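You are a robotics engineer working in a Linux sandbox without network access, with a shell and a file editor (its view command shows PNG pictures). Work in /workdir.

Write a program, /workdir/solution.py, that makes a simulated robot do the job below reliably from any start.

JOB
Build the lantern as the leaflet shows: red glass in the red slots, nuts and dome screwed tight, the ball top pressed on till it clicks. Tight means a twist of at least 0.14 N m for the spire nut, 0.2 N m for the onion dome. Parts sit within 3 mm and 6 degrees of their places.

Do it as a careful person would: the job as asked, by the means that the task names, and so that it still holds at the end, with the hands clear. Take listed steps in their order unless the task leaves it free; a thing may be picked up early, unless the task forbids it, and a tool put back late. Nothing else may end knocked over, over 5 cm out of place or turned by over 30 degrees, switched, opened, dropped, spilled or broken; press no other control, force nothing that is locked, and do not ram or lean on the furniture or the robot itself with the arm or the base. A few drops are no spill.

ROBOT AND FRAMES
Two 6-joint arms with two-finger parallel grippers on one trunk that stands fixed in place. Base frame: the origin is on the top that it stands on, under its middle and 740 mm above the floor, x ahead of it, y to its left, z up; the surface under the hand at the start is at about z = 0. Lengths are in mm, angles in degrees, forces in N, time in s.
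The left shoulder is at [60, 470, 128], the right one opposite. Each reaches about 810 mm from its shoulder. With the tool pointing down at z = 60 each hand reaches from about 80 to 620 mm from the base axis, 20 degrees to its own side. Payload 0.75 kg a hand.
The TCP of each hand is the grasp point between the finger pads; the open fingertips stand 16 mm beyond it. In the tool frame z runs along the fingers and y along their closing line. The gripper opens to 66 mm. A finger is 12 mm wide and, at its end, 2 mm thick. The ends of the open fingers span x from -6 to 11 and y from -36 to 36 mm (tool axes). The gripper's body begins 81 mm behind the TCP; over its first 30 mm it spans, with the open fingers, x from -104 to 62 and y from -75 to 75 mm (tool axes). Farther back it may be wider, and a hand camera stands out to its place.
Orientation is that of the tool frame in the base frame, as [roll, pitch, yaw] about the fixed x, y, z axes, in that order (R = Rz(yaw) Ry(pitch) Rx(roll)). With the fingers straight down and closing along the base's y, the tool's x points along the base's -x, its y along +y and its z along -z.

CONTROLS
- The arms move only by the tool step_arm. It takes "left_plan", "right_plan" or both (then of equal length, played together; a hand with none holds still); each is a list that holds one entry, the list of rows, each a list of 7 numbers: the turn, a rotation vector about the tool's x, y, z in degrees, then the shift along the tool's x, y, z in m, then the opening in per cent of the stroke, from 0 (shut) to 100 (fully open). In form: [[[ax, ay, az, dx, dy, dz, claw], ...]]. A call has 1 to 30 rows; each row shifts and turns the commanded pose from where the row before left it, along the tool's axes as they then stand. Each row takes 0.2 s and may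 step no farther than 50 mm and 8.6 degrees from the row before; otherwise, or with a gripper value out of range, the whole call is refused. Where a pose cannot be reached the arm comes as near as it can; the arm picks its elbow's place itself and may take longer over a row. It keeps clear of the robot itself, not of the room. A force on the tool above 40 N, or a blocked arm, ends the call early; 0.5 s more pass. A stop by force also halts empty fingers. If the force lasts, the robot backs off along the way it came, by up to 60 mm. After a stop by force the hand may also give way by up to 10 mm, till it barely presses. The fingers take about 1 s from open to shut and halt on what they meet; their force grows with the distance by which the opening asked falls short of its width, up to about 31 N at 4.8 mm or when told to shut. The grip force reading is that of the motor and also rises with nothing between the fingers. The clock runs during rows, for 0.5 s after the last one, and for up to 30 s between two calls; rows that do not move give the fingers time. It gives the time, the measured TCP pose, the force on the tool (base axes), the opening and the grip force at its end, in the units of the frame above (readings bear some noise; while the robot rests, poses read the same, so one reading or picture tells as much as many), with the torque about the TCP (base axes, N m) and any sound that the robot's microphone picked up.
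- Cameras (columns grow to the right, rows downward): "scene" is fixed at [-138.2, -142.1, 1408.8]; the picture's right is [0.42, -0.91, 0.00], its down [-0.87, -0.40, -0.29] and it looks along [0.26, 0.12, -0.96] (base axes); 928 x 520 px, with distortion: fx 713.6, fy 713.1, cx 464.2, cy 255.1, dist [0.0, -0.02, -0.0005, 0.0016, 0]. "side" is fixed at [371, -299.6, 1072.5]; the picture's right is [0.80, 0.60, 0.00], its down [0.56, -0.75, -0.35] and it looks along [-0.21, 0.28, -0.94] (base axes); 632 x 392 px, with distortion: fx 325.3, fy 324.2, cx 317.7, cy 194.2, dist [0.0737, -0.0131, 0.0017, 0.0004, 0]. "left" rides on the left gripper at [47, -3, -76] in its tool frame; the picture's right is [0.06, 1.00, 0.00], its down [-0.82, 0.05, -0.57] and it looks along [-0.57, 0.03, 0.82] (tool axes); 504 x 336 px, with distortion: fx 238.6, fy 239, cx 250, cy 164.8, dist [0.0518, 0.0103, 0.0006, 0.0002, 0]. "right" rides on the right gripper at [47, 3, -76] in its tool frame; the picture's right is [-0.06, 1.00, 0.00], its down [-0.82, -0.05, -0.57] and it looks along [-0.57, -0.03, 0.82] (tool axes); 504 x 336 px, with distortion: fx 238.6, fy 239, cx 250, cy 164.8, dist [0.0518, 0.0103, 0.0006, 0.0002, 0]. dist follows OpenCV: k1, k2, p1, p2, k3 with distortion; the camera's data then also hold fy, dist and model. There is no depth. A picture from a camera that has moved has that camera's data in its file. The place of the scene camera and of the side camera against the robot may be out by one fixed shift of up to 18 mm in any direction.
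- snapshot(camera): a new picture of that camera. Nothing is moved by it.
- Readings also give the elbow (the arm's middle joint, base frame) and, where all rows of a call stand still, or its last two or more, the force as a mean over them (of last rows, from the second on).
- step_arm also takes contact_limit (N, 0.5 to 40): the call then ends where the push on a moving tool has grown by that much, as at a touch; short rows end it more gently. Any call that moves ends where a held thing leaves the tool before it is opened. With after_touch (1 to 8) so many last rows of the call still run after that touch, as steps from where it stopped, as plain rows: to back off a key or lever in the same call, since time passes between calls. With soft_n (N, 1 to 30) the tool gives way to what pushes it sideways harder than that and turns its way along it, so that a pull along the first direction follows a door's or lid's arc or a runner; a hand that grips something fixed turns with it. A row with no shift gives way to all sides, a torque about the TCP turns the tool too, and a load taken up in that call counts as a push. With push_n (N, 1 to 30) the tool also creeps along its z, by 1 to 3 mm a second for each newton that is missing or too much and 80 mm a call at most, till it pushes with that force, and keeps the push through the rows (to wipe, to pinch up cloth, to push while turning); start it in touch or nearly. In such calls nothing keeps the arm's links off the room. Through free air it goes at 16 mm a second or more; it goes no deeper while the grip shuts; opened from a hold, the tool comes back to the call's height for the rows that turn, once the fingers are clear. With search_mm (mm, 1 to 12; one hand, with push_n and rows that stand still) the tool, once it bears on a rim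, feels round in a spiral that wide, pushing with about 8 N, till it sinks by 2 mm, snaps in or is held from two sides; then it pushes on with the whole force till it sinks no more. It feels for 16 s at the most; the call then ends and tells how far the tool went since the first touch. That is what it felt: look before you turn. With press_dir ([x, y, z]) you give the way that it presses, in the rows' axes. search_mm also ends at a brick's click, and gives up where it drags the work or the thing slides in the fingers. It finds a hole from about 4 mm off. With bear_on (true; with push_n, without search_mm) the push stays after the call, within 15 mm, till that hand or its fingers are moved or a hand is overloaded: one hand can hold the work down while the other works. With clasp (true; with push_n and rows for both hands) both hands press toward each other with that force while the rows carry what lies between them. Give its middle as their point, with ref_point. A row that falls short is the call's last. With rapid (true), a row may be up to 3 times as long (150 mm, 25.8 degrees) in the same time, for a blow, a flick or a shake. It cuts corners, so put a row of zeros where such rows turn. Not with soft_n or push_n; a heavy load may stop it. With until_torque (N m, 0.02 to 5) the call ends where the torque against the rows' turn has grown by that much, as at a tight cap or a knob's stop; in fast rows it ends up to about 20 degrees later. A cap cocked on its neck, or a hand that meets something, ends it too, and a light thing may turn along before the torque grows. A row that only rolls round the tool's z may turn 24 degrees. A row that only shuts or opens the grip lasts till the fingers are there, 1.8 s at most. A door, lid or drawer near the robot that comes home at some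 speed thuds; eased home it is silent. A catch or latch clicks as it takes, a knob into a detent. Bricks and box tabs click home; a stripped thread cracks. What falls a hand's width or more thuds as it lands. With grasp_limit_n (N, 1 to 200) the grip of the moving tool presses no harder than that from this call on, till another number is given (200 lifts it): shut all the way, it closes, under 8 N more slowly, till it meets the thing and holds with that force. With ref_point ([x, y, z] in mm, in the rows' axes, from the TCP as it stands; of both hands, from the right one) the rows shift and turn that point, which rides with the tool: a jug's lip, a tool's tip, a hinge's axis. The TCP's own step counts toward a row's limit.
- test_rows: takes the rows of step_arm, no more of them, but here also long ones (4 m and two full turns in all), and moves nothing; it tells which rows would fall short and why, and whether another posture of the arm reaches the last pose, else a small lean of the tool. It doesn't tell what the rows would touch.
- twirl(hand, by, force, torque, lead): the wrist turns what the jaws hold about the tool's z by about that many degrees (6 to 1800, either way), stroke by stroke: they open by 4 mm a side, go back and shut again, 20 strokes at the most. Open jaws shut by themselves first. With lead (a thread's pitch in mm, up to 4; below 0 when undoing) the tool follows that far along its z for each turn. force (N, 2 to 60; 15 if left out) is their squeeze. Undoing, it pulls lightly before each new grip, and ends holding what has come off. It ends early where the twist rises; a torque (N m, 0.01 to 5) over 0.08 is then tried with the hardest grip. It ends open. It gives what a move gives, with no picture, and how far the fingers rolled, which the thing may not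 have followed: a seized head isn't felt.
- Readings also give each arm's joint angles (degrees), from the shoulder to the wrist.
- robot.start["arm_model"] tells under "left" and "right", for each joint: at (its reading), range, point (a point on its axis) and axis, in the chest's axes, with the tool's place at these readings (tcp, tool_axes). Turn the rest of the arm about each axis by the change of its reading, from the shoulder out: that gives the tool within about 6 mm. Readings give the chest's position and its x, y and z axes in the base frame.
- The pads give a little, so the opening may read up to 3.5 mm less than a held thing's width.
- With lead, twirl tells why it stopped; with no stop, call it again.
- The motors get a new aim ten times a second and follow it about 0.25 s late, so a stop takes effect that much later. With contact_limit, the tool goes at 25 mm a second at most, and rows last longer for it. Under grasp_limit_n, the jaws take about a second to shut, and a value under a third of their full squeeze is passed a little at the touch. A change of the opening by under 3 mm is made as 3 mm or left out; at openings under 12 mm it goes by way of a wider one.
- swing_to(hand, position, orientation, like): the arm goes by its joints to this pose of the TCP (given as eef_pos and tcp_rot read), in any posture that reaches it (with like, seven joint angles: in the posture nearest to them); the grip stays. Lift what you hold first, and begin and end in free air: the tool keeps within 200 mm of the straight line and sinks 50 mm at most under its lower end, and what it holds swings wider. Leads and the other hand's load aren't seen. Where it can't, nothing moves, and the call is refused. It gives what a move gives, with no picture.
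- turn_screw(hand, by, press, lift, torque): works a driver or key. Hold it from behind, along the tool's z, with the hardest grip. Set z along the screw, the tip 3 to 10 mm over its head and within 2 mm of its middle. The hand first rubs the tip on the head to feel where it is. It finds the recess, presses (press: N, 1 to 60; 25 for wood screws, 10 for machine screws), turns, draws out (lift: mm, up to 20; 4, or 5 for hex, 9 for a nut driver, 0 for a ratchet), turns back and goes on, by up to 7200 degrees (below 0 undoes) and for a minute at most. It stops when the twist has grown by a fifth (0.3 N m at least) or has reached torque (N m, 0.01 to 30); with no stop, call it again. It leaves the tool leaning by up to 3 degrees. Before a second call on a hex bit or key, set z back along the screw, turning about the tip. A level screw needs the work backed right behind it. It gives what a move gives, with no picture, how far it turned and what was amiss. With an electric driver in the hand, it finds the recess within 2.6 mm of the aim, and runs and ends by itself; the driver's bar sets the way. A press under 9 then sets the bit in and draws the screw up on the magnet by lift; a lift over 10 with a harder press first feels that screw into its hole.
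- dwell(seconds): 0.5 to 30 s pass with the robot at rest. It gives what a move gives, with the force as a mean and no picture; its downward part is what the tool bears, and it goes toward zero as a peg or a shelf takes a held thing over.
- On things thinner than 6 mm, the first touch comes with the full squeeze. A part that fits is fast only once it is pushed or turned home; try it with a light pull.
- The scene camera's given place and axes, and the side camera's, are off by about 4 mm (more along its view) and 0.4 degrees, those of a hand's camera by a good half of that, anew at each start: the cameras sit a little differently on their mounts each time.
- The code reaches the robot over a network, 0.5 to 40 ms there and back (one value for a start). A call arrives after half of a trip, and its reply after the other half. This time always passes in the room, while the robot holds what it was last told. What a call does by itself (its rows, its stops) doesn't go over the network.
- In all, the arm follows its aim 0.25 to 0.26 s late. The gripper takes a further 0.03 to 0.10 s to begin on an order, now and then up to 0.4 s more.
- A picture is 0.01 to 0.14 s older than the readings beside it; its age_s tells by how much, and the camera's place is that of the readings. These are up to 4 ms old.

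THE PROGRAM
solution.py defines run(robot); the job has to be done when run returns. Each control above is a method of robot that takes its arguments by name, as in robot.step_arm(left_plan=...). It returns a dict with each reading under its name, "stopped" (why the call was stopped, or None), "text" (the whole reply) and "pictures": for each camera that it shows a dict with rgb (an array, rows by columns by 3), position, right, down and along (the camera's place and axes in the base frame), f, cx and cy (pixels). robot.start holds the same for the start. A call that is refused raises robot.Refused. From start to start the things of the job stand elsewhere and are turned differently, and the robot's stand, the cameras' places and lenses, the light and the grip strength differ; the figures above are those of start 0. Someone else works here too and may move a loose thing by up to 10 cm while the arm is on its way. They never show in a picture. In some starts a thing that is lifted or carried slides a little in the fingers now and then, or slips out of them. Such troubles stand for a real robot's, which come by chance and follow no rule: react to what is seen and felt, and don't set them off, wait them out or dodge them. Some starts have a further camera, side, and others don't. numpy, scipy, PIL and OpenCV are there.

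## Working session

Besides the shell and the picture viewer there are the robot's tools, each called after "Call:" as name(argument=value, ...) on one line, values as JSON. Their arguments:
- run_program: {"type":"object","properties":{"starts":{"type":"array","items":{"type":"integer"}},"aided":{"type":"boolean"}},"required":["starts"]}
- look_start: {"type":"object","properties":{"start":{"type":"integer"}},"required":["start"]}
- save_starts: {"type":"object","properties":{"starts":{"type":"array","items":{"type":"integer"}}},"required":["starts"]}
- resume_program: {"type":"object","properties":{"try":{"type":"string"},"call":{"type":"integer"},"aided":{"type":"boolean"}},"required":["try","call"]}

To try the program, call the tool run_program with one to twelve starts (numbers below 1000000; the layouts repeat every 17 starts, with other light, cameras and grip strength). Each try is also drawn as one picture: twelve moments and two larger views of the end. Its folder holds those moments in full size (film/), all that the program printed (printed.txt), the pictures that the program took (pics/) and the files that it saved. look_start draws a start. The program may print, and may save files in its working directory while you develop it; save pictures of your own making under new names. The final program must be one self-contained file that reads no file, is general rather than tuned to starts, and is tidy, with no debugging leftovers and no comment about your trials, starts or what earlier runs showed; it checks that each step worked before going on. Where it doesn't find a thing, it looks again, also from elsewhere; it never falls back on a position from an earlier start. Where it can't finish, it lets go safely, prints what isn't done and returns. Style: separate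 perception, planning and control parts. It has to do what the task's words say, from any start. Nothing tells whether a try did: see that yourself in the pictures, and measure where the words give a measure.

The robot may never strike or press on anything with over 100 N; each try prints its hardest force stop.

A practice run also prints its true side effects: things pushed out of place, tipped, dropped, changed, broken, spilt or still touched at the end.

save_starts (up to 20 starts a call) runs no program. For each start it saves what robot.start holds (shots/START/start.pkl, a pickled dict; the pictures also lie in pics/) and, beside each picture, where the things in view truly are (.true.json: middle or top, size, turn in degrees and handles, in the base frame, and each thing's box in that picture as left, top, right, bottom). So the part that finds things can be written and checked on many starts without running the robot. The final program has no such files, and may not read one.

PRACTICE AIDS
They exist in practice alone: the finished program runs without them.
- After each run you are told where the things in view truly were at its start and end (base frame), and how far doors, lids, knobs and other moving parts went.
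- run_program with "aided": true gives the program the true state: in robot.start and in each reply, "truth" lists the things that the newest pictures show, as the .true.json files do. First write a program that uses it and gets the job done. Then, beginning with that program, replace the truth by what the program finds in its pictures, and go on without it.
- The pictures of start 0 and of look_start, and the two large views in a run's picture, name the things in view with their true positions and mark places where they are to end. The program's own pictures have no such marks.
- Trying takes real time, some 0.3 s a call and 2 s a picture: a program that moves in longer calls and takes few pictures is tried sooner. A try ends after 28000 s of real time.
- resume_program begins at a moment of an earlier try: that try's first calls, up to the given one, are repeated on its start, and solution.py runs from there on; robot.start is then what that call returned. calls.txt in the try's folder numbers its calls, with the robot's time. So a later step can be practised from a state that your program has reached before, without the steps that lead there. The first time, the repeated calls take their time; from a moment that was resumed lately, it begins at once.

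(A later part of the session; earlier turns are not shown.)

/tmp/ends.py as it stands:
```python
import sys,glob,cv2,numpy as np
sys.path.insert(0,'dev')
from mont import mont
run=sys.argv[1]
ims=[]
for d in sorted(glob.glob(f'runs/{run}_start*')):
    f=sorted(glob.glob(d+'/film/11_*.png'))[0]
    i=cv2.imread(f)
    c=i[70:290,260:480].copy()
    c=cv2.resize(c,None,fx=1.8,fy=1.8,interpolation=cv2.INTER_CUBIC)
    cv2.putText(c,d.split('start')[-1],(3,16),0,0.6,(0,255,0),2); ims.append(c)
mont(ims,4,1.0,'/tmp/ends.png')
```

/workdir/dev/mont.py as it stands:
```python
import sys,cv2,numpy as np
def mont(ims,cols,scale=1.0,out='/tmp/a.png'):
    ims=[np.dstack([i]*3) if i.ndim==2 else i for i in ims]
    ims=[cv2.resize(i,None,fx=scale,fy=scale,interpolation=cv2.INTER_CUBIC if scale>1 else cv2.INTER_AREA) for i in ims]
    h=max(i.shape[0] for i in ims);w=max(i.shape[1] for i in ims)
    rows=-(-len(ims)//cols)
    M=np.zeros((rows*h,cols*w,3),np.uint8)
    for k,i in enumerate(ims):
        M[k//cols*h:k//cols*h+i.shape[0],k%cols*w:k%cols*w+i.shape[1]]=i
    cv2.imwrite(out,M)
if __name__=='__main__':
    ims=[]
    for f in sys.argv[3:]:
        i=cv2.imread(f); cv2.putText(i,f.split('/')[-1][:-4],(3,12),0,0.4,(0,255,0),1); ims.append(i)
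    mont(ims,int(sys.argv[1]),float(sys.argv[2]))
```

Call:
run_program(starts=[162,163,164,165,166,167,168,169,170,171,172,173])

```text
start 162: the program ran to its end; ended at 1396 s after 1093 calls; force stops 0; side effects: none; picture: runs/056_start162/film.png
truly, at the start (base frame, mm): lantern base middle [209.0, 38.0, 63.0], turned -91.0 degrees; candle socket middle [59.0, -217.0, 14.0], turned -49.0 degrees; short candle middle [387.0, -124.0, 29.0], turned 2.0 degrees; lantern column middle [206.0, 444.0, 60.0], turned -90.0 degrees; pierced brass panel middle [297.0, 446.0, 59.0], turned -24.0 degrees; lantern column middle [206.0, 394.0, 60.0], turned -90.0 degrees; red glass panel middle [311.0, 297.0, 59.0], turned -24.0 degrees; lantern column middle [206.0, 344.0, 60.0], turned -90.0 degrees; pierced brass panel middle [301.0, 396.0, 59.0], turned -24.0 degrees; lantern column middle [205.0, 294.0, 60.0], turned -90.0 degrees; red glass panel middle [316.0, 247.0, 59.0], turned -24.0 degrees; lantern column middle [205.0, 244.0, 60.0], turned -90.0 degrees; pierced brass panel middle [306.0, 346.0, 59.0], turned -24.0 degrees; lantern column middle [205.0, 194.0, 60.0], turned -90.0 degrees; red glass panel middle [321.0, 197.0, 59.0], turned -24.0 degrees; lantern roof middle [269.0, -303.0, 14.0], turned 162.0 degrees
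truly, at the end (base frame, mm): lantern base middle [206.0, 33.0, 63.0], turned -91.0 degrees; candle socket middle [206.0, 33.0, 30.0], turned -110.0 degrees; short candle middle [205.0, 32.0, 57.0], turned 47.0 degrees; lantern column middle [207.0, 95.0, 64.0], turned 179.0 degrees; pierced brass panel middle [233.0, 79.0, 63.0], turned -32.0 degrees; lantern column middle [153.0, 65.0, 64.0], turned -128.0 degrees; red glass panel middle [181.0, 80.0, 63.0], turned -151.0 degrees; lantern column middle [260.0, 63.0, 64.0], turned -104.0 degrees; pierced brass panel middle [152.0, 35.0, 63.0], turned -91.0 degrees; lantern column middle [151.0, 3.0, 64.0], turned -122.0 degrees; red glass panel middle [260.0, 32.0, 63.0], turned -91.0 degrees; lantern column middle [259.0, 1.0, 64.0], turned -91.0 degrees; pierced brass panel middle [231.0, -14.0, 63.0], turned -151.0 degrees; lantern column middle [205.0, -30.0, 64.0], turned -106.0 degrees; red glass panel middle [178.0, -10.0, 63.0], turned -31.0 degrees; lantern roof middle [206.0, 34.0, 126.0], turned -91.0 degrees
The lantern is built.

start 163: the program ran to its end; ended at 1353 s after 965 calls; force stops 0; side effects: none; picture: runs/056_start163/film.png
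truly, at the start (base frame, mm): lantern base middle [267.0, -23.0, 63.0], turned -92.0 degrees; candle socket middle [102.0, -137.0, 14.0], turned 112.0 degrees; short candle middle [474.0, -49.0, 29.0], turned 92.0 degrees; lantern column middle [255.0, 381.0, 60.0], turned -93.0 degrees; pierced brass panel middle [400.0, 298.0, 59.0], turned -29.0 degrees; lantern column middle [253.0, 331.0, 60.0], turned -93.0 degrees; red glass panel middle [403.0, 148.0, 59.0], turned -29.0 degrees; lantern column middle [250.0, 281.0, 60.0], turned -93.0 degrees; pierced brass panel middle [401.0, 248.0, 59.0], turned -29.0 degrees; lantern column middle [248.0, 231.0, 60.0], turned -93.0 degrees; red glass panel middle [404.0, 98.0, 59.0], turned -29.0 degrees; lantern column middle [246.0, 181.0, 60.0], turned -93.0 degrees; pierced brass panel middle [402.0, 198.0, 59.0], turned -29.0 degrees; lantern column middle [244.0, 131.0, 60.0], turned -93.0 degrees; red glass panel middle [405.0, 48.0, 59.0], turned -29.0 degrees; lantern roof middle [267.0, -448.0, 14.0], turned 1.0 degrees
truly, at the end (base frame, mm): lantern base middle [264.0, -23.0, 63.0], turned -96.0 degrees; candle socket middle [264.0, -23.0, 30.0], turned 107.0 degrees; short candle middle [264.0, -23.0, 57.0], turned 102.0 degrees; lantern column middle [271.0, 38.0, 64.0], turned -141.0 degrees; pierced brass panel middle [296.0, 20.0, 63.0], turned -36.0 degrees; lantern column middle [213.0, 13.0, 64.0], turned -143.0 degrees; red glass panel middle [241.0, 25.0, 63.0], turned 24.0 degrees; lantern column middle [320.0, 2.0, 64.0], turned -111.0 degrees; pierced brass panel middle [210.0, -20.0, 63.0], turned -96.0 degrees; lantern column middle [207.0, -49.0, 64.0], turned -126.0 degrees; red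 glass panel middle [318.0, -31.0, 63.0], turned -96.0 degrees; lantern column middle [314.0, -60.0, 64.0], turned -97.0 degrees; pierced brass panel middle [286.0, -73.0, 63.0], turned -155.0 degrees; lantern column middle [258.0, -85.0, 64.0], turned -110.0 degrees; red glass panel middle [234.0, -68.0, 63.0], turned -36.0 degrees; lantern roof middle [265.0, -23.0, 126.0], turned 24.0 degrees
Trouble: the nut is not where it was put.
no arm can bring this nut to that place
Trouble: the nut is not on the lantern.
no arm can bring this nut to that place
no arm can bring this nut to that place
Stopped: no nut can be brought to its place.
Not fitted: dome, ball, nut

start 164: the program ran to its end; ended at 1503 s after 1212 calls; force stops 0; side effects: none; picture: runs/056_start164/film.png
truly, at the start (base frame, mm): lantern base middle [276.0, -49.0, 63.0], turned -82.0 degrees; candle socket middle [132.0, -223.0, 14.0], turned -175.0 degrees; short candle middle [436.0, -57.0, 29.0], turned 57.0 degrees; lantern column middle [181.0, 404.0, 60.0], turned -84.0 degrees; pierced brass panel middle [324.0, 408.0, 59.0], turned -31.0 degrees; lantern column middle [186.0, 354.0, 60.0], turned -84.0 degrees; red glass panel middle [322.0, 258.0, 59.0], turned -31.0 degrees; lantern column middle [191.0, 304.0, 60.0], turned -84.0 degrees; pierced brass panel middle [323.0, 358.0, 59.0], turned -31.0 degrees; lantern column middle [196.0, 254.0, 60.0], turned -84.0 degrees; red glass panel middle [322.0, 208.0, 59.0], turned -31.0 degrees; lantern column middle [201.0, 205.0, 60.0], turned -84.0 degrees; pierced brass panel middle [323.0, 308.0, 59.0], turned -31.0 degrees; lantern column middle [206.0, 155.0, 60.0], turned -84.0 degrees; red glass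 panel middle [321.0, 158.0, 59.0], turned -31.0 degrees; lantern roof middle [264.0, -408.0, 14.0], turned 56.0 degrees
truly, at the end (base frame, mm): lantern base middle [267.0, -53.0, 63.0], turned -77.0 degrees; candle socket middle [267.0, -52.0, 30.0], turned -161.0 degrees; lantern column middle [253.0, 7.0, 64.0], turned 148.0 degrees; pierced brass panel middle [282.0, -1.0, 63.0], turned -17.0 degrees; lantern column middle [207.0, -35.0, 64.0], turned -117.0 degrees; red glass panel middle [230.0, -14.0, 63.0], turned -137.0 degrees; lantern column middle [312.0, -10.0, 64.0], turned -92.0 degrees; pierced brass panel middle [218.0, -65.0, 63.0], turned -77.0 degrees; lantern column middle [222.0, -96.0, 64.0], turned -90.0 degrees; red glass panel middle [320.0, -40.0, 63.0], turned -77.0 degrees; lantern column middle [327.0, -71.0, 64.0], turned -84.0 degrees; pierced brass panel middle [305.0, -94.0, 63.0], turned -137.0 degrees; lantern column middle [282.0, -113.0, 64.0], turned -106.0 degrees; red glass panel middle [253.0, -102.0, 63.0], turned 163.0 degrees; lantern roof middle [266.0, -53.0, 126.0], turned 163.0 degrees; spire nut middle [327.0, -70.0, 129.0], turned -143.0 degrees
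Trouble: the panel is not where it was put.
Trouble: the nut is not where it was.
The lantern is built.

start 165: the program ran to its end; ended at 1421 s after 1174 calls; force stops 0; side effects: none; picture: runs/056_start165/film.png
truly, at the start (base frame, mm): lantern base middle [291.0, -51.0, 63.0], turned -90.0 degrees; candle socket middle [125.0, -321.0, 14.0], turned 51.0 degrees; short candle middle [517.0, -370.0, 29.0], turned 144.0 degrees; lantern column middle [145.0, 327.0, 60.0], turned -69.0 degrees; pierced brass panel middle [358.0, 390.0, 59.0], turned -18.0 degrees; lantern column middle [163.0, 281.0, 60.0], turned -69.0 degrees; red glass panel middle [389.0, 243.0, 59.0], turned -18.0 degrees; lantern column middle [181.0, 234.0, 60.0], turned -69.0 degrees; pierced brass panel middle [368.0, 341.0, 59.0], turned -18.0 degrees; lantern column middle [199.0, 187.0, 60.0], turned -69.0 degrees; red glass panel middle [399.0, 194.0, 59.0], turned -18.0 degrees; lantern column middle [217.0, 141.0, 60.0], turned -69.0 degrees; pierced brass panel middle [378.0, 292.0, 59.0], turned -18.0 degrees; lantern column middle [235.0, 94.0, 60.0], turned -69.0 degrees; red glass panel middle [409.0, 145.0, 59.0], turned -18.0 degrees; lantern roof middle [333.0, -287.0, 14.0], turned -87.0 degrees
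truly, at the end (base frame, mm): lantern base middle [288.0, -55.0, 63.0], turned -90.0 degrees; candle socket middle [288.0, -55.0, 30.0], turned 24.0 degrees; short candle middle [288.0, -55.0, 57.0], turned -166.0 degrees; lantern column middle [288.0, 7.0, 64.0], turned -60.0 degrees; pierced brass panel middle [316.0, -9.0, 63.0], turned -29.0 degrees; lantern column middle [235.0, -25.0, 64.0], turned -75.0 degrees; red glass panel middle [262.0, -11.0, 63.0], turned 30.0 degrees; lantern column middle [342.0, -24.0, 64.0], turned -60.0 degrees; pierced brass panel middle [234.0, -56.0, 63.0], turned -90.0 degrees; lantern column middle [234.0, -87.0, 64.0], turned -78.0 degrees; red glass panel middle [342.0, -55.0, 63.0], turned -90.0 degrees; lantern column middle [342.0, -86.0, 64.0], turned -92.0 degrees; pierced brass panel middle [313.0, -100.0, 63.0], turned -150.0 degrees; lantern column middle [288.0, -117.0, 64.0], turned -73.0 degrees; red glass panel middle [262.0, -102.0, 63.0], turned -30.0 degrees; lantern roof middle [288.0, -54.0, 126.0], turned -90.0 degrees
The right arm stopped: out of reach
Trouble: the right arm was stopped on its way.
The lantern is built.

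start 166: the program ran to its end; ended at 1395 s after 1119 calls; force stops 0; side effects: none; picture: runs/056_start166/film.png
truly, at the start (base frame, mm): lantern base middle [229.0, -54.0, 63.0], turned -102.0 degrees; candle socket middle [558.0, -321.0, 14.0], turned 9.0 degrees; short candle middle [410.0, -6.0, 29.0], turned 93.0 degrees; lantern column middle [133.0, 337.0, 60.0], turned -98.0 degrees; pierced brass panel middle [343.0, 358.0, 59.0], turned -52.0 degrees; lantern column middle [126.0, 288.0, 60.0], turned -98.0 degrees; red glass panel middle [288.0, 218.0, 59.0], turned -52.0 degrees; lantern column middle [119.0, 238.0, 60.0], turned -98.0 degrees; pierced brass panel middle [325.0, 311.0, 59.0], turned -52.0 degrees; lantern column middle [112.0, 189.0, 60.0], turned -98.0 degrees; red glass panel middle [269.0, 172.0, 59.0], turned -52.0 degrees; lantern column middle [105.0, 139.0, 60.0], turned -98.0 degrees; pierced brass panel middle [306.0, 265.0, 59.0], turned -52.0 degrees; lantern column middle [98.0, 90.0, 60.0], turned -98.0 degrees; red glass panel middle [250.0, 125.0, 59.0], turned -52.0 degrees; lantern roof middle [247.0, -329.0, 14.0], turned -96.0 degrees
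truly, at the end (base frame, mm): lantern base middle [227.0, -56.0, 63.0], turned -102.0 degrees; candle socket middle [227.0, -56.0, 30.0], turned 118.0 degrees; short candle middle [227.0, -55.0, 57.0], turned 82.0 degrees; lantern column middle [240.0, 5.0, 64.0], turned -9.0 degrees; pierced brass panel middle [262.0, -15.0, 63.0], turned -43.0 degrees; lantern column middle [181.0, -14.0, 64.0], turned -98.0 degrees; red glass panel middle [211.0, -5.0, 63.0], turned -162.0 degrees; lantern column middle [286.0, -37.0, 64.0], turned -91.0 degrees; pierced brass panel middle [175.0, -44.0, 63.0], turned -102.0 degrees; lantern column middle [169.0, -76.0, 64.0], turned -87.0 degrees; red glass panel middle [280.0, -66.0, 63.0], turned -102.0 degrees; lantern column middle [274.0, -97.0, 64.0], turned -132.0 degrees; pierced brass panel middle [246.0, -109.0, 63.0], turned -162.0 degrees; lantern column middle [214.0, -117.0, 64.0], turned -162.0 degrees; red glass panel middle [192.0, -96.0, 63.0], turned -42.0 degrees; lantern roof middle [227.0, -55.0, 126.0], turned -102.0 degrees
Trouble: the nut is not where it was.
The lantern is built.

start 167: the program ran to its end; ended at 1287 s after 1065 calls; force stops 0; side effects: none; picture: runs/056_start167/film.png
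truly, at the start (base frame, mm): lantern base middle [269.0, -35.0, 63.0], turned -89.0 degrees; candle socket middle [524.0, -349.0, 14.0], turned 131.0 degrees; short candle middle [465.0, -115.0, 29.0], turned -127.0 degrees; lantern column middle [245.0, 392.0, 60.0], turned -97.0 degrees; pierced brass panel middle [438.0, 332.0, 59.0], turned -26.0 degrees; lantern column middle [240.0, 342.0, 60.0], turned -97.0 degrees; red glass panel middle [449.0, 183.0, 59.0], turned -26.0 degrees; lantern column middle [234.0, 292.0, 60.0], turned -97.0 degrees; pierced brass panel middle [442.0, 282.0, 59.0], turned -26.0 degrees; lantern column middle [228.0, 243.0, 60.0], turned -97.0 degrees; red glass panel middle [452.0, 133.0, 59.0], turned -26.0 degrees; lantern column middle [222.0, 193.0, 60.0], turned -97.0 degrees; pierced brass panel middle [445.0, 232.0, 59.0], turned -26.0 degrees; lantern column middle [216.0, 143.0, 60.0], turned -97.0 degrees; red glass panel middle [456.0, 83.0, 59.0], turned -26.0 degrees; lantern roof middle [270.0, -329.0, 14.0], turned 109.0 degrees
truly, at the end (base frame, mm): lantern base middle [267.0, -40.0, 63.0], turned -90.0 degrees; candle socket middle [267.0, -39.0, 30.0], turned -168.0 degrees; lantern column middle [267.0, 22.0, 64.0], turned -134.0 degrees; pierced brass panel middle [295.0, 6.0, 63.0], turned -30.0 degrees; lantern column middle [213.0, -9.0, 64.0], turned -138.0 degrees; red glass panel middle [239.0, 6.0, 63.0], turned -150.0 degrees; lantern column middle [321.0, -9.0, 64.0], turned -105.0 degrees; pierced brass panel middle [213.0, -40.0, 63.0], turned -90.0 degrees; lantern column middle [214.0, -72.0, 64.0], turned -124.0 degrees; red glass panel middle [321.0, -41.0, 63.0], turned -90.0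 degrees; lantern column middle [321.0, -71.0, 64.0], turned -88.0 degrees; pierced brass panel middle [295.0, -89.0, 63.0], turned -150.0 degrees; lantern column middle [267.0, -102.0, 64.0], turned -103.0 degrees; red glass panel middle [241.0, -87.0, 63.0], turned -30.0 degrees; lantern roof middle [268.0, -40.0, 126.0], turned 150.0 degrees; spire nut middle [321.0, -70.0, 129.0], turned -147.0 degrees
The lantern is built.

start 168: the program ran to its end; ended at 1312 s after 1078 calls; force stops 0; side effects: none; picture: runs/056_start168/film.png
truly, at the start (base frame, mm): lantern base middle [257.0, -23.0, 63.0], turned -83.0 degrees; candle socket middle [428.0, -263.0, 14.0], turned -56.0 degrees; short candle middle [445.0, -93.0, 29.0], turned 45.0 degrees; lantern column middle [228.0, 368.0, 60.0], turned -72.0 degrees; pierced brass panel middle [447.0, 373.0, 59.0], turned -31.0 degrees; lantern column middle [244.0, 320.0, 60.0], turned -72.0 degrees; red glass panel middle [445.0, 223.0, 59.0], turned -31.0 degrees; lantern column middle [260.0, 273.0, 60.0], turned -72.0 degrees; pierced brass panel middle [446.0, 323.0, 59.0], turned -31.0 degrees; lantern column middle [275.0, 225.0, 60.0], turned -72.0 degrees; red glass panel middle [444.0, 173.0, 59.0], turned -31.0 degrees; lantern column middle [291.0, 178.0, 60.0], turned -72.0 degrees; pierced brass panel middle [445.0, 273.0, 59.0], turned -31.0 degrees; lantern column middle [307.0, 130.0, 60.0], turned -72.0 degrees; red glass panel middle [443.0, 123.0, 59.0], turned -31.0 degrees; lantern roof middle [165.0, -303.0, 14.0], turned -85.0 degrees
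truly, at the end (base frame, mm): lantern base middle [253.0, -31.0, 63.0], turned -88.0 degrees; candle socket middle [253.0, -31.0, 30.0], turned -23.0 degrees; short candle middle [253.0, -31.0, 57.0], turned 64.0 degrees; lantern column middle [251.0, 31.0, 64.0], turned -118.0 degrees; pierced brass panel middle [277.0, 14.0, 63.0], turned -28.0 degrees; lantern column middle [198.0, -2.0, 64.0], turned -102.0 degrees; red glass panel middle [225.0, 15.0, 63.0], turned -148.0 degrees; lantern column middle [306.0, 2.0, 64.0], turned -103.0 degrees; pierced brass panel middle [199.0, -34.0, 63.0], turned -88.0 degrees; lantern column middle [200.0, -65.0, 64.0], turned -101.0 degrees; red glass panel middle [306.0, -30.0, 63.0], turned -87.0 degrees; lantern column middle [307.0, -61.0, 64.0], turned -87.0 degrees; pierced brass panel middle [281.0, -76.0, 63.0], turned -147.0 degrees; lantern column middle [254.0, -93.0, 64.0], turned -84.0 degrees; red glass panel middle [228.0, -79.0, 63.0], turned -28.0 degrees; lantern roof middle [253.0, -31.0, 126.0], turned -88.0 degrees
The lantern is built.

start 169: the program ran to its end; ended at 1565 s after 1252 calls; force stops 0; side effects: none; picture: runs/056_start169/film.png
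truly, at the start (base frame, mm): lantern base middle [315.0, -3.0, 63.0], turned -90.0 degrees; candle socket middle [460.0, 20.0, 14.0], turned -40.0 degrees; short candle middle [253.0, -223.0, 29.0], turned -79.0 degrees; lantern column middle [310.0, 445.0, 60.0], turned -103.0 degrees; pierced brass panel middle [450.0, 415.0, 59.0], turned -39.0 degrees; lantern column middle [298.0, 396.0, 60.0], turned -103.0 degrees; red glass panel middle [428.0, 267.0, 59.0], turned -39.0 degrees; lantern column middle [287.0, 347.0, 60.0], turned -103.0 degrees; pierced brass panel middle [443.0, 366.0, 59.0], turned -39.0 degrees; lantern column middle [276.0, 298.0, 60.0], turned -103.0 degrees; red glass panel middle [420.0, 217.0, 59.0], turned -39.0 degrees; lantern column middle [265.0, 250.0, 60.0], turned -103.0 degrees; pierced brass panel middle [435.0, 316.0, 59.0], turned -39.0 degrees; lantern column middle [254.0, 201.0, 60.0], turned -103.0 degrees; red glass panel middle [413.0, 168.0, 59.0], turned -39.0 degrees; lantern roof middle [376.0, -374.0, 14.0], turned 36.0 degrees
truly, at the end (base frame, mm): lantern base middle [310.0, -3.0, 63.0], turned -95.0 degrees; candle socket middle [310.0, -3.0, 30.0], turned 18.0 degrees; short candle middle [309.0, -3.0, 57.0], turned -69.0 degrees; lantern column middle [314.0, 59.0, 64.0], turned -155.0 degrees; lantern column middle [258.0, 33.0, 64.0], turned -154.0 degrees; red glass panel middle [286.0, 46.0, 63.0], turned -154.0 degrees; lantern column middle [365.0, 24.0, 64.0], turned -140.0 degrees; pierced brass panel middle [256.0, 1.0, 63.0], turned -95.0 degrees; lantern column middle [253.0, -29.0, 64.0], turned -134.0 degrees; red glass panel middle [363.0, -7.0, 63.0], turned -95.0 degrees;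 lantern column middle [360.0, -38.0, 64.0], turned -110.0 degrees; pierced brass panel middle [333.0, -51.0, 63.0], turned -155.0 degrees; lantern column middle [304.0, -64.0, 64.0], turned -108.0 degrees; red glass panel middle [279.0, -47.0, 63.0], turned -35.0 degrees; lantern roof middle [309.0, -2.0, 126.0], turned 25.0 degrees; spire nut middle [254.0, -29.0, 129.0], turned -177.0 degrees
The left arm stopped: stopped in row 3 (left hand): the held thing left the tool; the commanded pose is now the measured one
Trouble: the panel is not in the left hand.
Trouble: the nut is not where it was put.
The lantern is built.

start 170: the program ran to its end; ended at 1349 s after 954 calls; force stops 0; side effects: none; picture: runs/056_start170/film.png
truly, at the start (base frame, mm): lantern base middle [316.0, 15.0, 63.0], turned 88.0 degrees; candle socket middle [166.0, 47.0, 14.0], turned 5.0 degrees; short candle middle [419.0, -112.0, 29.0], turned 112.0 degrees; lantern column middle [184.0, 370.0, 60.0], turned -110.0 degrees; pierced brass panel middle [288.0, 449.0, 59.0], turned -29.0 degrees; lantern column middle [167.0, 323.0, 60.0], turned -110.0 degrees; red glass panel middle [292.0, 299.0, 59.0], turned -29.0 degrees; lantern column middle [150.0, 276.0, 60.0], turned -110.0 degrees; pierced brass panel middle [290.0, 399.0, 59.0], turned -29.0 degrees; lantern column middle [133.0, 229.0, 60.0], turned -110.0 degrees; red glass panel middle [293.0, 249.0, 59.0], turned -29.0 degrees; lantern column middle [116.0, 182.0, 60.0], turned -110.0 degrees; pierced brass panel middle [291.0, 349.0, 59.0], turned -29.0 degrees; lantern column middle [99.0, 135.0, 60.0], turned -110.0 degrees; red glass panel middle [294.0, 199.0, 59.0], turned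 -29.0 degrees; lantern roof middle [272.0, -191.0, 14.0], turned -112.0 degrees
truly, at the end (base frame, mm): lantern base middle [314.0, 13.0, 63.0], turned 88.0 degrees; candle socket middle [314.0, 13.0, 30.0], turned 51.0 degrees; short candle middle [314.0, 13.0, 57.0], turned 111.0 degrees; lantern column middle [261.0, 46.0, 64.0], turned -150.0 degrees; pierced brass panel middle [288.0, 60.0, 63.0], turned -152.0 degrees; lantern column middle [316.0, 75.0, 64.0], turned -127.0 degrees; red glass panel middle [260.0, 14.0, 63.0], turned -93.0 degrees; lantern column middle [259.0, -16.0, 64.0], turned -109.0 degrees; pierced brass panel middle [285.0, -32.0, 63.0], turned -32.0 degrees; lantern column middle [369.0, 42.0, 64.0], turned -77.0 degrees; red glass panel middle [342.0, 59.0, 63.0], turned -32.0 degrees; lantern column middle [312.0, -49.0, 64.0], turned -81.0 degrees; pierced brass panel middle [365.0, 12.0, 63.0], turned -92.0 degrees; lantern column middle [366.0, -20.0, 64.0], turned -151.0 degrees; red glass panel middle [340.0, -34.0, 63.0], turned -152.0 degrees; lantern roof middle [314.0, 14.0, 126.0], turned -152.0 degrees
The right arm stopped: stopped in row 3 (right hand): the held thing left the tool; the commanded pose is now the measured one
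Trouble: the nut is not in the right hand.
no arm can bring this nut to that place
The right arm stopped: stopped in row 7 (right hand): the held thing left the tool; the commanded pose is now the measured one
Trouble: the right arm was stopped on its way.
The left arm stopped: stopped in row 3 (left hand): the held thing left the tool; the commanded pose is now the measured one
Trouble: the panel is not in the left hand.
no arm can bring this nut to that place
no arm can bring this nut to that place
no arm can bring this nut to that place
Stopped: no nut can be brought to its place.
Not fitted: dome, ball, nut

start 171: the program ran to its end; ended at 1443 s after 1207 calls; force stops 0; side effects: none; picture: runs/056_start171/film.png
truly, at the start (base frame, mm): lantern base middle [295.0, -98.0, 63.0], turned -104.0 degrees; candle socket middle [430.0, -172.0, 14.0], turned -165.0 degrees; short candle middle [459.0, -266.0, 29.0], turned 60.0 degrees; lantern column middle [307.0, 307.0, 60.0], turned -107.0 degrees; pierced brass panel middle [414.0, 297.0, 59.0], turned -29.0 degrees; lantern column middle [293.0, 259.0, 60.0], turned -107.0 degrees; red glass panel middle [417.0, 147.0, 59.0], turned -29.0 degrees; lantern column middle [279.0, 211.0, 60.0], turned -107.0 degrees; pierced brass panel middle [415.0, 247.0, 59.0], turned -29.0 degrees; lantern column middle [264.0, 163.0, 60.0], turned -107.0 degrees; red glass panel middle [418.0, 97.0, 59.0], turned -29.0 degrees; lantern column middle [250.0, 115.0, 60.0], turned -107.0 degrees; pierced brass panel middle [416.0, 197.0, 59.0], turned -29.0 degrees; lantern column middle [236.0, 67.0, 60.0], turned -107.0 degrees; red glass panel middle [419.0, 47.0, 59.0], turned -29.0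 degrees; lantern roof middle [257.0, -337.0, 14.0], turned -74.0 degrees
truly, at the end (base frame, mm): lantern base middle [289.0, -105.0, 63.0], turned -107.0 degrees; candle socket middle [290.0, -105.0, 30.0], turned 178.0 degrees; short candle middle [290.0, -105.0, 57.0], turned 71.0 degrees; lantern column middle [247.0, -60.0, 64.0], turned -154.0 degrees; pierced brass panel middle [237.0, -91.0, 63.0], turned -107.0 degrees; lantern column middle [308.0, -46.0, 64.0], turned -136.0 degrees; red glass panel middle [278.0, -53.0, 63.0], turned 13.0 degrees; pierced brass panel middle [329.0, -68.0, 63.0], turned -47.0 degrees; lantern column middle [350.0, -91.0, 64.0], turned -106.0 degrees; lantern column middle [272.0, -165.0, 64.0], turned -125.0 degrees; pierced brass panel middle [302.0, -155.0, 63.0], turned -167.0 degrees; lantern column middle [332.0, -150.0, 64.0], turned -137.0 degrees; lantern roof middle [289.0, -106.0, 126.0], turned -107.0 degrees; spire nut middle [332.0, -150.0, 129.0], turned -35.0 degrees; spire nut middle [307.0, -46.0, 129.0], turned 48.0 degrees; spire nut middle [229.0, -120.0, 129.0], turned 117.0 degrees
The lantern is built.

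start 172: the program ran to its end; ended at 1173 s after 894 calls; force stops 0; side effects: none; picture: runs/056_start172/film.png
truly, at the start (base frame, mm): lantern base middle [266.0, -19.0, 63.0], turned -93.0 degrees; candle socket middle [398.0, -93.0, 14.0], turned 98.0 degrees; short candle middle [165.0, -350.0, 29.0], turned -128.0 degrees; lantern column middle [248.0, 364.0, 60.0], turned -80.0 degrees; pierced brass panel middle [377.0, 369.0, 59.0], turned -29.0 degrees; lantern column middle [257.0, 314.0, 60.0], turned -80.0 degrees; red glass panel middle [379.0, 219.0, 59.0], turned -29.0 degrees; lantern column middle [266.0, 265.0, 60.0], turned -80.0 degrees; pierced brass panel middle [377.0, 319.0, 59.0], turned -29.0 degrees; lantern column middle [275.0, 216.0, 60.0], turned -80.0 degrees; red glass panel middle [379.0, 169.0, 59.0], turned -29.0 degrees; lantern column middle [284.0, 167.0, 60.0], turned -80.0 degrees; pierced brass panel middle [378.0, 269.0, 59.0], turned -29.0 degrees; lantern column middle [293.0, 118.0, 60.0], turned -80.0 degrees; red glass panel middle [380.0, 119.0, 59.0], turned -29.0 degrees; lantern roof middle [301.0, -295.0, 14.0], turned -89.0 degrees
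truly, at the end (base frame, mm): lantern base middle [263.0, -20.0, 63.0], turned -97.0 degrees; candle socket middle [263.0, -21.0, 30.0], turned 134.0 degrees; short candle middle [262.0, -20.0, 57.0], turned -119.0 degrees; lantern column middle [271.0, 41.0, 64.0], turned -113.0 degrees; pierced brass panel middle [296.0, 22.0, 63.0], turned -37.0 degrees; lantern column middle [214.0, 18.0, 64.0], turned -127.0 degrees; red glass panel middle [243.0, 27.0, 63.0], turned 23.0 degrees; lantern column middle [320.0, 3.0, 64.0], turned -98.0 degrees; pierced brass panel middle [209.0, -13.0, 63.0], turned -97.0 degrees; lantern column middle [205.0, -44.0, 64.0], turned -76.0 degrees; red glass panel middle [316.0, -29.0, 63.0], turned -97.0 degrees; lantern column middle [311.0, -58.0, 64.0], turned -68.0 degrees; pierced brass panel middle [282.0, -68.0, 63.0], turned -157.0 degrees; lantern column middle [254.0, -82.0, 64.0], turned -97.0 degrees; red glass panel middle [232.0, -62.0, 63.0], turned -37.0 degrees; lantern roof middle [263.0, -20.0, 126.0], turned -98.0 degrees
Trouble: the panel is not where it was put.
The left arm stopped: stopped in row 1 (left hand): the held thing left the tool; the commanded pose is now the measured one
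Trouble: the left arm was stopped on its way.
The left arm stopped: stopped in row 9 (left hand): the held thing left the tool; the commanded pose is now the measured one
Trouble: the left arm was stopped on its way.
no arm can bring this nut to that place
no arm can bring this nut to that place
Stopped: no nut can be brought to its place.
Not fitted: dome, ball, nut

start 173: the program ran to its end; ended at 1373 s after 1100 calls; force stops 0; side effects: none; picture: runs/056_start173/film.png
truly, at the start (base frame, mm): lantern base middle [289.0, -57.0, 63.0], turned -94.0 degrees; candle socket middle [137.0, -193.0, 14.0], turned -69.0 degrees; short candle middle [403.0, 50.0, 29.0], turned 24.0 degrees; lantern column middle [300.0, 351.0, 60.0], turned -94.0 degrees; pierced brass panel middle [391.0, 373.0, 59.0], turned -23.0 degrees; lantern column middle [296.0, 301.0, 60.0], turned -94.0 degrees; red glass panel middle [409.0, 224.0, 59.0], turned -23.0 degrees; lantern column middle [293.0, 251.0, 60.0], turned -94.0 degrees; pierced brass panel middle [397.0, 323.0, 59.0], turned -23.0 degrees; lantern column middle [289.0, 202.0, 60.0], turned -94.0 degrees; red glass panel middle [415.0, 174.0, 59.0], turned -23.0 degrees; lantern column middle [286.0, 152.0, 60.0], turned -94.0 degrees; pierced brass panel middle [403.0, 274.0, 59.0], turned -23.0 degrees; lantern column middle [282.0, 102.0, 60.0], turned -94.0 degrees; red glass panel middle [421.0, 125.0, 59.0], turned -23.0 degrees; lantern roof middle [274.0, -342.0, 14.0], turned -1.0 degrees
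truly, at the end (base frame, mm): lantern base middle [286.0, -55.0, 63.0], turned -92.0 degrees; candle socket middle [287.0, -55.0, 30.0], turned -27.0 degrees; short candle middle [287.0, -55.0, 57.0], turned -7.0 degrees; lantern column middle [289.0, 7.0, 64.0], turned -137.0 degrees; pierced brass panel middle [314.0, -9.0, 63.0], turned -32.0 degrees; lantern column middle [234.0, -22.0, 64.0], turned -122.0 degrees; red glass panel middle [262.0, -7.0, 63.0], turned 28.0 degrees; lantern column middle [341.0, -25.0, 64.0], turned -107.0 degrees; pierced brass panel middle [235.0, -54.0, 63.0], turned -92.0 degrees; lantern column middle [231.0, -84.0, 64.0], turned -122.0 degrees; red glass panel middle [343.0, -58.0, 63.0], turned -92.0 degrees; lantern column middle [339.0, -88.0, 64.0], turned -104.0 degrees; pierced brass panel middle [314.0, -104.0, 63.0], turned -152.0 degrees; lantern column middle [284.0, -116.0, 64.0], turned -106.0 degrees; red glass panel middle [256.0, -102.0, 63.0], turned -32.0 degrees; lantern roof middle [286.0, -54.0, 126.0], turned 28.0 degrees
The lantern is built.
```

```bash
cd /workdir && python3 /tmp/ends.py 056; for s in 163 170 172; do echo == $s; cat runs/056_start$s/printed.txt; ls runs/056_start$s; ls runs/056_start$s/pics | tail -3; done; grep -n "no arm can bring\|no nut can\|can be brought" solution.py
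```

```text
== 163
Trouble: the nut is not where it was put.
no arm can bring this nut to that place
Trouble: the nut is not on the lantern.
no arm can bring this nut to that place
no arm can bring this nut to that place
Stopped: no nut can be brought to its place.
Not fitted: dome, ball, nut
calls.txt
film
film.png
pics
printed.txt
solution.py
984_left.png
997_left.json
997_left.png
== 170
The right arm stopped: stopped in row 3 (right hand): the held thing left the tool; the commanded pose is now the measured one
Trouble: the nut is not in the right hand.
no arm can bring this nut to that place
The right arm stopped: stopped in row 7 (right hand): the held thing left the tool; the commanded pose is now the measured one
Trouble: the right arm was stopped on its way.
The left arm stopped: stopped in row 3 (left hand): the held thing left the tool; the commanded pose is now the measured one
Trouble: the panel is not in the left hand.
no arm can bring this nut to that place
no arm can bring this nut to that place
no arm can bring this nut to that place
Stopped: no nut can be brought to its place.
Not fitted: dome, ball, nut
calls.txt
film
film.png
pics
printed.txt
solution.py
986_left.png
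994_left.json
994_left.png
== 172
Trouble: the panel is not where it was put.
The left arm stopped: stopped in row 1 (left hand): the held thing left the tool; the commanded pose is now the measured one
Trouble: the left arm was stopped on its way.
The left arm stopped: stopped in row 9 (left hand): the held thing left the tool; the commanded pose is now the measured one
Trouble: the left arm was stopped on its way.
no arm can bring this nut to that place
no arm can bring this nut to that place
Stopped: no nut can be brought to its place.
Not fitted: dome, ball, nut
calls.txt
film
film.png
pics
printed.txt
solution.py
928_left.png
936_left.json
936_left.png
1613:    """A move that lays a fallen long part in the open, from where it can be brought to its goal."""
2764:                raise DeadEnd(f"no {parts[0].kind.name} can be brought to its place")
2771:            raise NoRoute(f"no arm can bring this {part.kind.name} to that place")
```

View /tmp/ends.png

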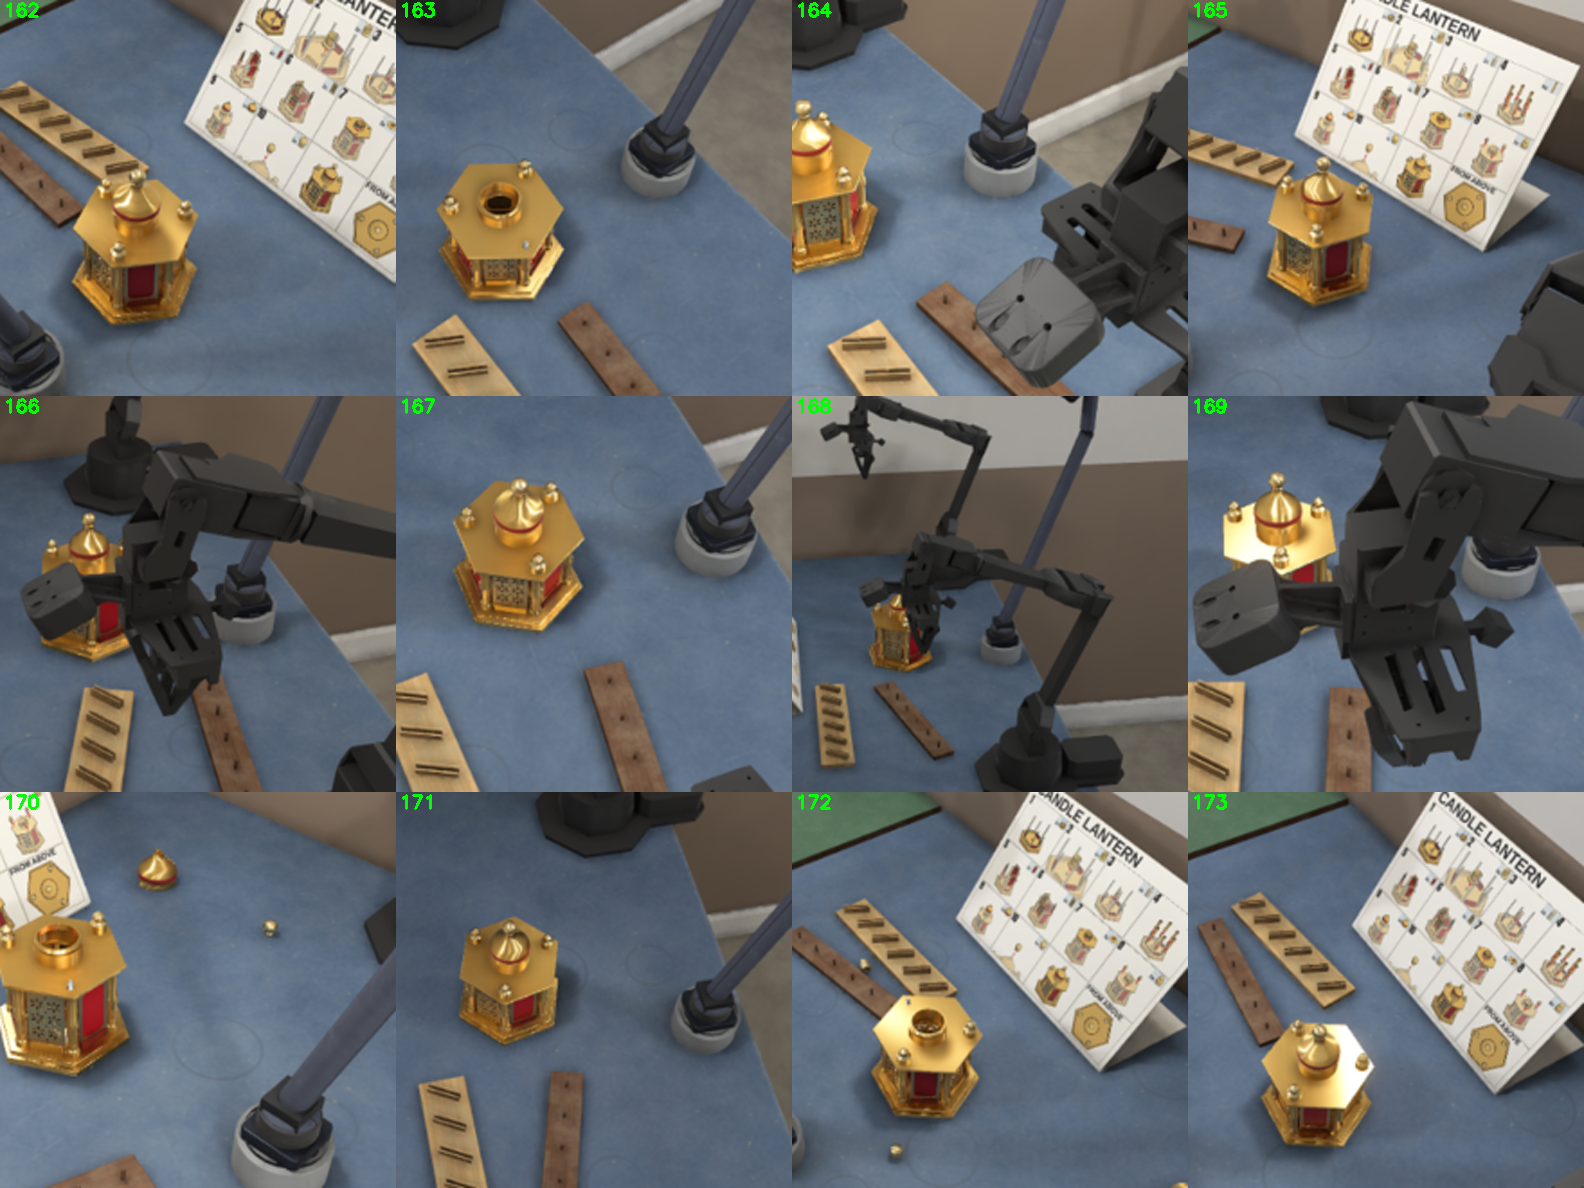

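```bash
cd /workdir && ls src && cat src/z_job.py
```

```text
a_geometry.py
b_parts.py
c_tracker.py
d_world.py
e_search.py
f_planner.py
g_control.py
h_lookout.py
i_handling.py
j_fastening.py
z_job.py

# ======================================================================================
# The job
# ======================================================================================

class Job:
    """The steps of the leaflet, and what to do when one of them goes wrong."""

    TRIES = 15

    def __init__(self, robot):
        self.lookout = Lookout(robot)
        self.world = self.lookout.world
        self.handler = Handler(self.lookout)
        self.fastener = Fastener(self.handler)
        self.base, self.leaflet = self.world.add(BASE), self.world.add(LEAFLET)
        self.racks = [self.world.add(COLUMN_RACK), self.world.add(PANEL_RACK)]
        for rack, kind, yaw, entry, sigmas in zip(self.racks, (COLUMN, PANEL), (0, 60), (PEG, 10),
                                                  ((1, 1, 0.2, 0.5, 0.5, 0), (1, 0.5, 0.3, 2.5, 0.3, 0.2))):
            for k in range(6):
                part = self.world.add(kind)
                self.world.put(part, rack, rack_place(k, yaw), sigmas)
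                part.place = Place(rack, part.rest, entry)
        for kind in (ROOF, SOCKET, CANDLE, DOME, BALL, NUT, NUT, NUT):
            self.world.add(kind)
        self.red_slots, self.red_panels = [], []

    def parts(self, kind):
        return [thing for thing in self.world.things if thing.kind is kind]

    def survey(self):
        """Calibrates the hands on the base, finds everything and tells the colours."""
        lookout, world = self.lookout, self.world
        views, close = lookout.find_first(self.base, self.leaflet)
        world.far_wall, world.right_wall, world.left_edge = table_edges(world, views)
        self.red_slots = red_slots(world, close, self.base)
        lookout.find(lookout.discover(views + close))
        self.red_panels = red_panels(world, views + close, self.parts(PANEL))
        trace_survey(self)

    def steps(self):
        """The leaflet's steps: like parts, and the places that they go to."""
        base, (roof,), (dome,) = self.base, self.parts(ROOF), self.parts(DOME)
        rods = [Place(base, rod_place(k, PLATE_TOP), (SHORT_ROD if k % 2 else LONG_ROD) - PLATE_TOP) for k in range(6)]
        slots = [Place(base, slot_place(k), SLOT_TOP - PLATE_TOP, polar(12, 60 * k + 30)) for k in range(6)]
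        return [
            (self.parts(SOCKET), [Place(base, planar(0, 0, 0, PLATE_TOP), 6)]),
            (self.parts(CANDLE), [Place(base, planar(0, 0, 0, PLATE_TOP + 12), 16)]),
            (self.parts(COLUMN), rods),
            (self.red_panels, [slots[k] for k in self.red_slots]),
            ([p for p in self.parts(PANEL) if p not in self.red_panels],
             [slots[k] for k in range(6) if k not in self.red_slots]),
            ([roof], [Place(base, planar(0, 0, 0, COLUMN_TOP), LONG_ROD - COLUMN_TOP)]),
            (self.parts(NUT), [Place(base, rod_place(k, ROOF_TOP), LONG_ROD - ROOF_TOP, stop=5.2) for k in (0, 2, 4)]),
            ([dome], [Place(roof, planar(0, 0, 0, DOME_SEAT), NECK_TOP - DOME_SEAT, stop=2.3)]),
            (self.parts(BALL), [Place(dome, planar(0, 0, 0, SHOULDER), SPIKE_TOP - SHOULDER, stop=1.3)]),
        ]

    def build(self):
        steps = self.steps()
        nuts, rods = next(step for step in steps if step[0][0].kind is NUT)
        for parts, places in steps:
            if parts[0].kind is COLUMN:
                self.stand_up([nut for nut in nuts if np.linalg.norm(self.world.relative(nut, self.base)[:2, 3]) < 150],
                              rods[0])
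            if parts[0].kind is ROOF:
                self.stand_up(nuts, rods[0])
            self.fit_all(parts, places)

    def stand_up(self, nuts, goal):
        """Stands nuts up before the lantern takes the room for it; those that can't be reached yet have to wait."""
        for nut in nuts:
            try:
                self.work_on(nut, goal, [], lambda: not nut.lost and is_upright(self.world.pose(nut)))
            except NoRoute as failure:
                print(failure)

    def fit_all(self, parts, places):
        """Fits like parts to like places, first those that are far from the nearer arm; the others serve as stations."""
        def distance(T, hand):
            return np.linalg.norm(T[:3, 3] - hand.kinematics.shoulder)

        near, far = sorted(self.world.hands.values(), key=lambda hand: sum(distance(self.world.pose(p), hand) for p in parts))
        free = sorted(places, key=lambda place: -distance(place.pose(self.world), near))
        while free:
            loose = sorted((part for part in parts if not part.fitted), key=lambda part: distance(self.world.pose(part), far))
            held = [part for part in loose if isinstance(part.parent, Hand)]
            for goal, part in itertools.product(free, held or loose):
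                try:
                    self.work_on(part, goal, [place for place in free if place is not goal], lambda: part.fitted)
                except NoRoute as failure:
                    print(failure)
                    if part.place not in free:
                        continue
                    part.fitted = True
                free.remove(part.place)
                trace_done(self, part)
                break
            else:
                raise DeadEnd(f"no {parts[0].kind.name} can be brought to its place")

    def plan(self, part, goal, others):
        move = plan_next(self.world, part, goal, others)
        if move is None and is_offered(part):
            raise Failure(f"the {part.kind.name} can't be handed over as it is held")
        if move is None:
            raise NoRoute(f"no arm can bring this {part.kind.name} to that place")
        trace("move", part.kind.name, move.hand.side, move.cost, "tilt", np.arctan2(np.hypot(*move.hold[:2, 2]), -move.hold[2, 2]) / RAD, "grip", move.grip.height, move.grip.width, move.grip.beyond, "direct", move.place is goal, (self.world.pose(move.place.host) @ move.seat)[:3, 3])
        return move

    def work_on(self, part, goal, others, done):
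        """Moves a part on towards its goal till done() holds, recovering from what goes wrong.

        A move that fails twice with the part in the hand is undone, and another one is planned.
        """
        move, undo, source, troubles = None, None, part.place, []
        for _ in range(self.TRIES):
            try:
                if troubles:
                    self.recover(part, move, source, troubles[-1])
                if done():
                    return
                if part.place is not goal and (part.place or not isinstance(part.parent, Hand)):
                    move, source, troubles = self.plan(part, goal, others), part.place, []
                    undo = plan_return(self.world, part, move)
                elif len(troubles) > 1 and undo and part.parent is move.hand:
                    move.hand.failed_grasps.append(self.world.pose(undo.place.host) @ undo.seat @ undo.hold)
                    move, undo = undo, None
                self.carry_out(part, move, goal)
                troubles = []
            except Failure as failure:
                print(f"Trouble: {failure}.")
                trace_trouble(self, part, failure)
                troubles.append(failure)
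        raise DeadEnd(f"the {part.kind.name} can't be fitted")

    def carry_out(self, part, move, goal):
        """Does what is left to do of a move."""
        handler = self.handler
        arm = self.lookout.use(handler.arm_of(move.hand))
        if isinstance(move, Drag):
            handler.drag(arm, part, move)
            return
        if part.place is not move.place:
            if part.parent is not arm.hand:
                handler.take(arm, part, move)
            if move.place.holder:
                handler.offer(arm, part, move)
                return
            handler.insert(arm, part, move)
            handler.note_placed(part, move)
            if not move.place.stop:
                handler.let_go(arm, part)
                handler.check_placed(arm, part)
        if move.place.stop:
            self.fastener.fasten(arm, part, move)
        part.fitted = move.place is goal

    def recover(self, part, move, source, failure):
        """Draws the hand back and finds out where things are; a part may have stayed on or fallen onto one of its places.

        A part that the other hand has failed to take over is laid down in the open, to be picked up anew.
        """
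        arm, foot = self.handler.arm_of(move.hand), self.world.pose(part)[:3, 3]
        missing = failure.thing if isinstance(failure, Missing) else None
        in_hand = isinstance(part.parent, Hand)
        held = in_hand and self.handler.holds(self.handler.arm_of(part.parent), part.grip)
        distances = {place: np.hypot(*(place.pose(self.world)[:2, 3] - foot[:2]))
                     for place in (move.place, source) if place and place.host}
        near = [place for place, distance in distances.items() if distance < 25]
        if arm.opening == 0 and not (held and part.parent is arm.hand):
            arm.release(move.grip)
        arm.rise(max([HOVER] + [place.pose(self.world)[2, 3] + place.entry + 25 - foot[2] for place in near if held]))
        if not held and (in_hand or missing is part):
            places = [place for place in distances if place in near or (in_hand and place is source)]
            self.find_part(part, sorted(places, key=distances.get))
        elif is_offered(part):
            self.handler.set_down(self.lookout.use(self.handler.arm_of(part.parent)), part)
            self.find_part(part, [])
        elif missing not in (None, part) and not self.lookout.confirm(missing):
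            self.lookout.find([self.world.lose(missing)])
        elif missing is None and not held:
            self.lookout.look_round(foot)
        self.lookout.find()

    def find_part(self, part, places):
        """Looks for a part on some places, whose rack may have been moved, and then on the table."""
        world, lookout, last = self.world, self.lookout, self.world.pose(part)
        for place in places:
            world.lose(part)
            root = root_of(place.host)
            moved = root is not self.base and not lookout.confirm(root)
            views = None if moved else lookout.views_of(part.kind.shape, place.pose(world))
            world.put(part, place.host, lifted(place.rest, place.stop / 2), seat_play(part.kind))
            if moved:
                lookout.find([world.lose(root)])
            if lookout.confirm(part, views):
                part.place = None if is_astray(world, part, place) else place
                return
        world.put(part, None, last, np.zeros(6))
        lookout.find([world.lose(part)])

    def clear_hands(self):
        """Sets down whatever is still held, and parks the arms."""
        for arm in self.lookout.arms:
            for part in self.world.children(arm.hand):
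                self.handler.set_down(self.lookout.use(arm), part)
            if arm.opening == 0:
                arm.release(PANEL.grip)
                arm.rise(HOVER)
        for arm in self.lookout.arms:
            self.lookout.park(arm)

    def undone(self):
        return [thing.kind.name for thing in self.world.things if thing.kind.grip and not thing.fitted]


def run(robot):
    job = Job(robot)
    for stage in ((job.survey, job.build), (job.clear_hands,)):
        try:
            for step in stage:
                step()
        except (Failure, DeadEnd, robot.Refused) as failure:
            print(f"Stopped: {failure}.")
    print("Not fitted: " + ", ".join(job.undone()) if job.undone() else "The lantern is built.")
```

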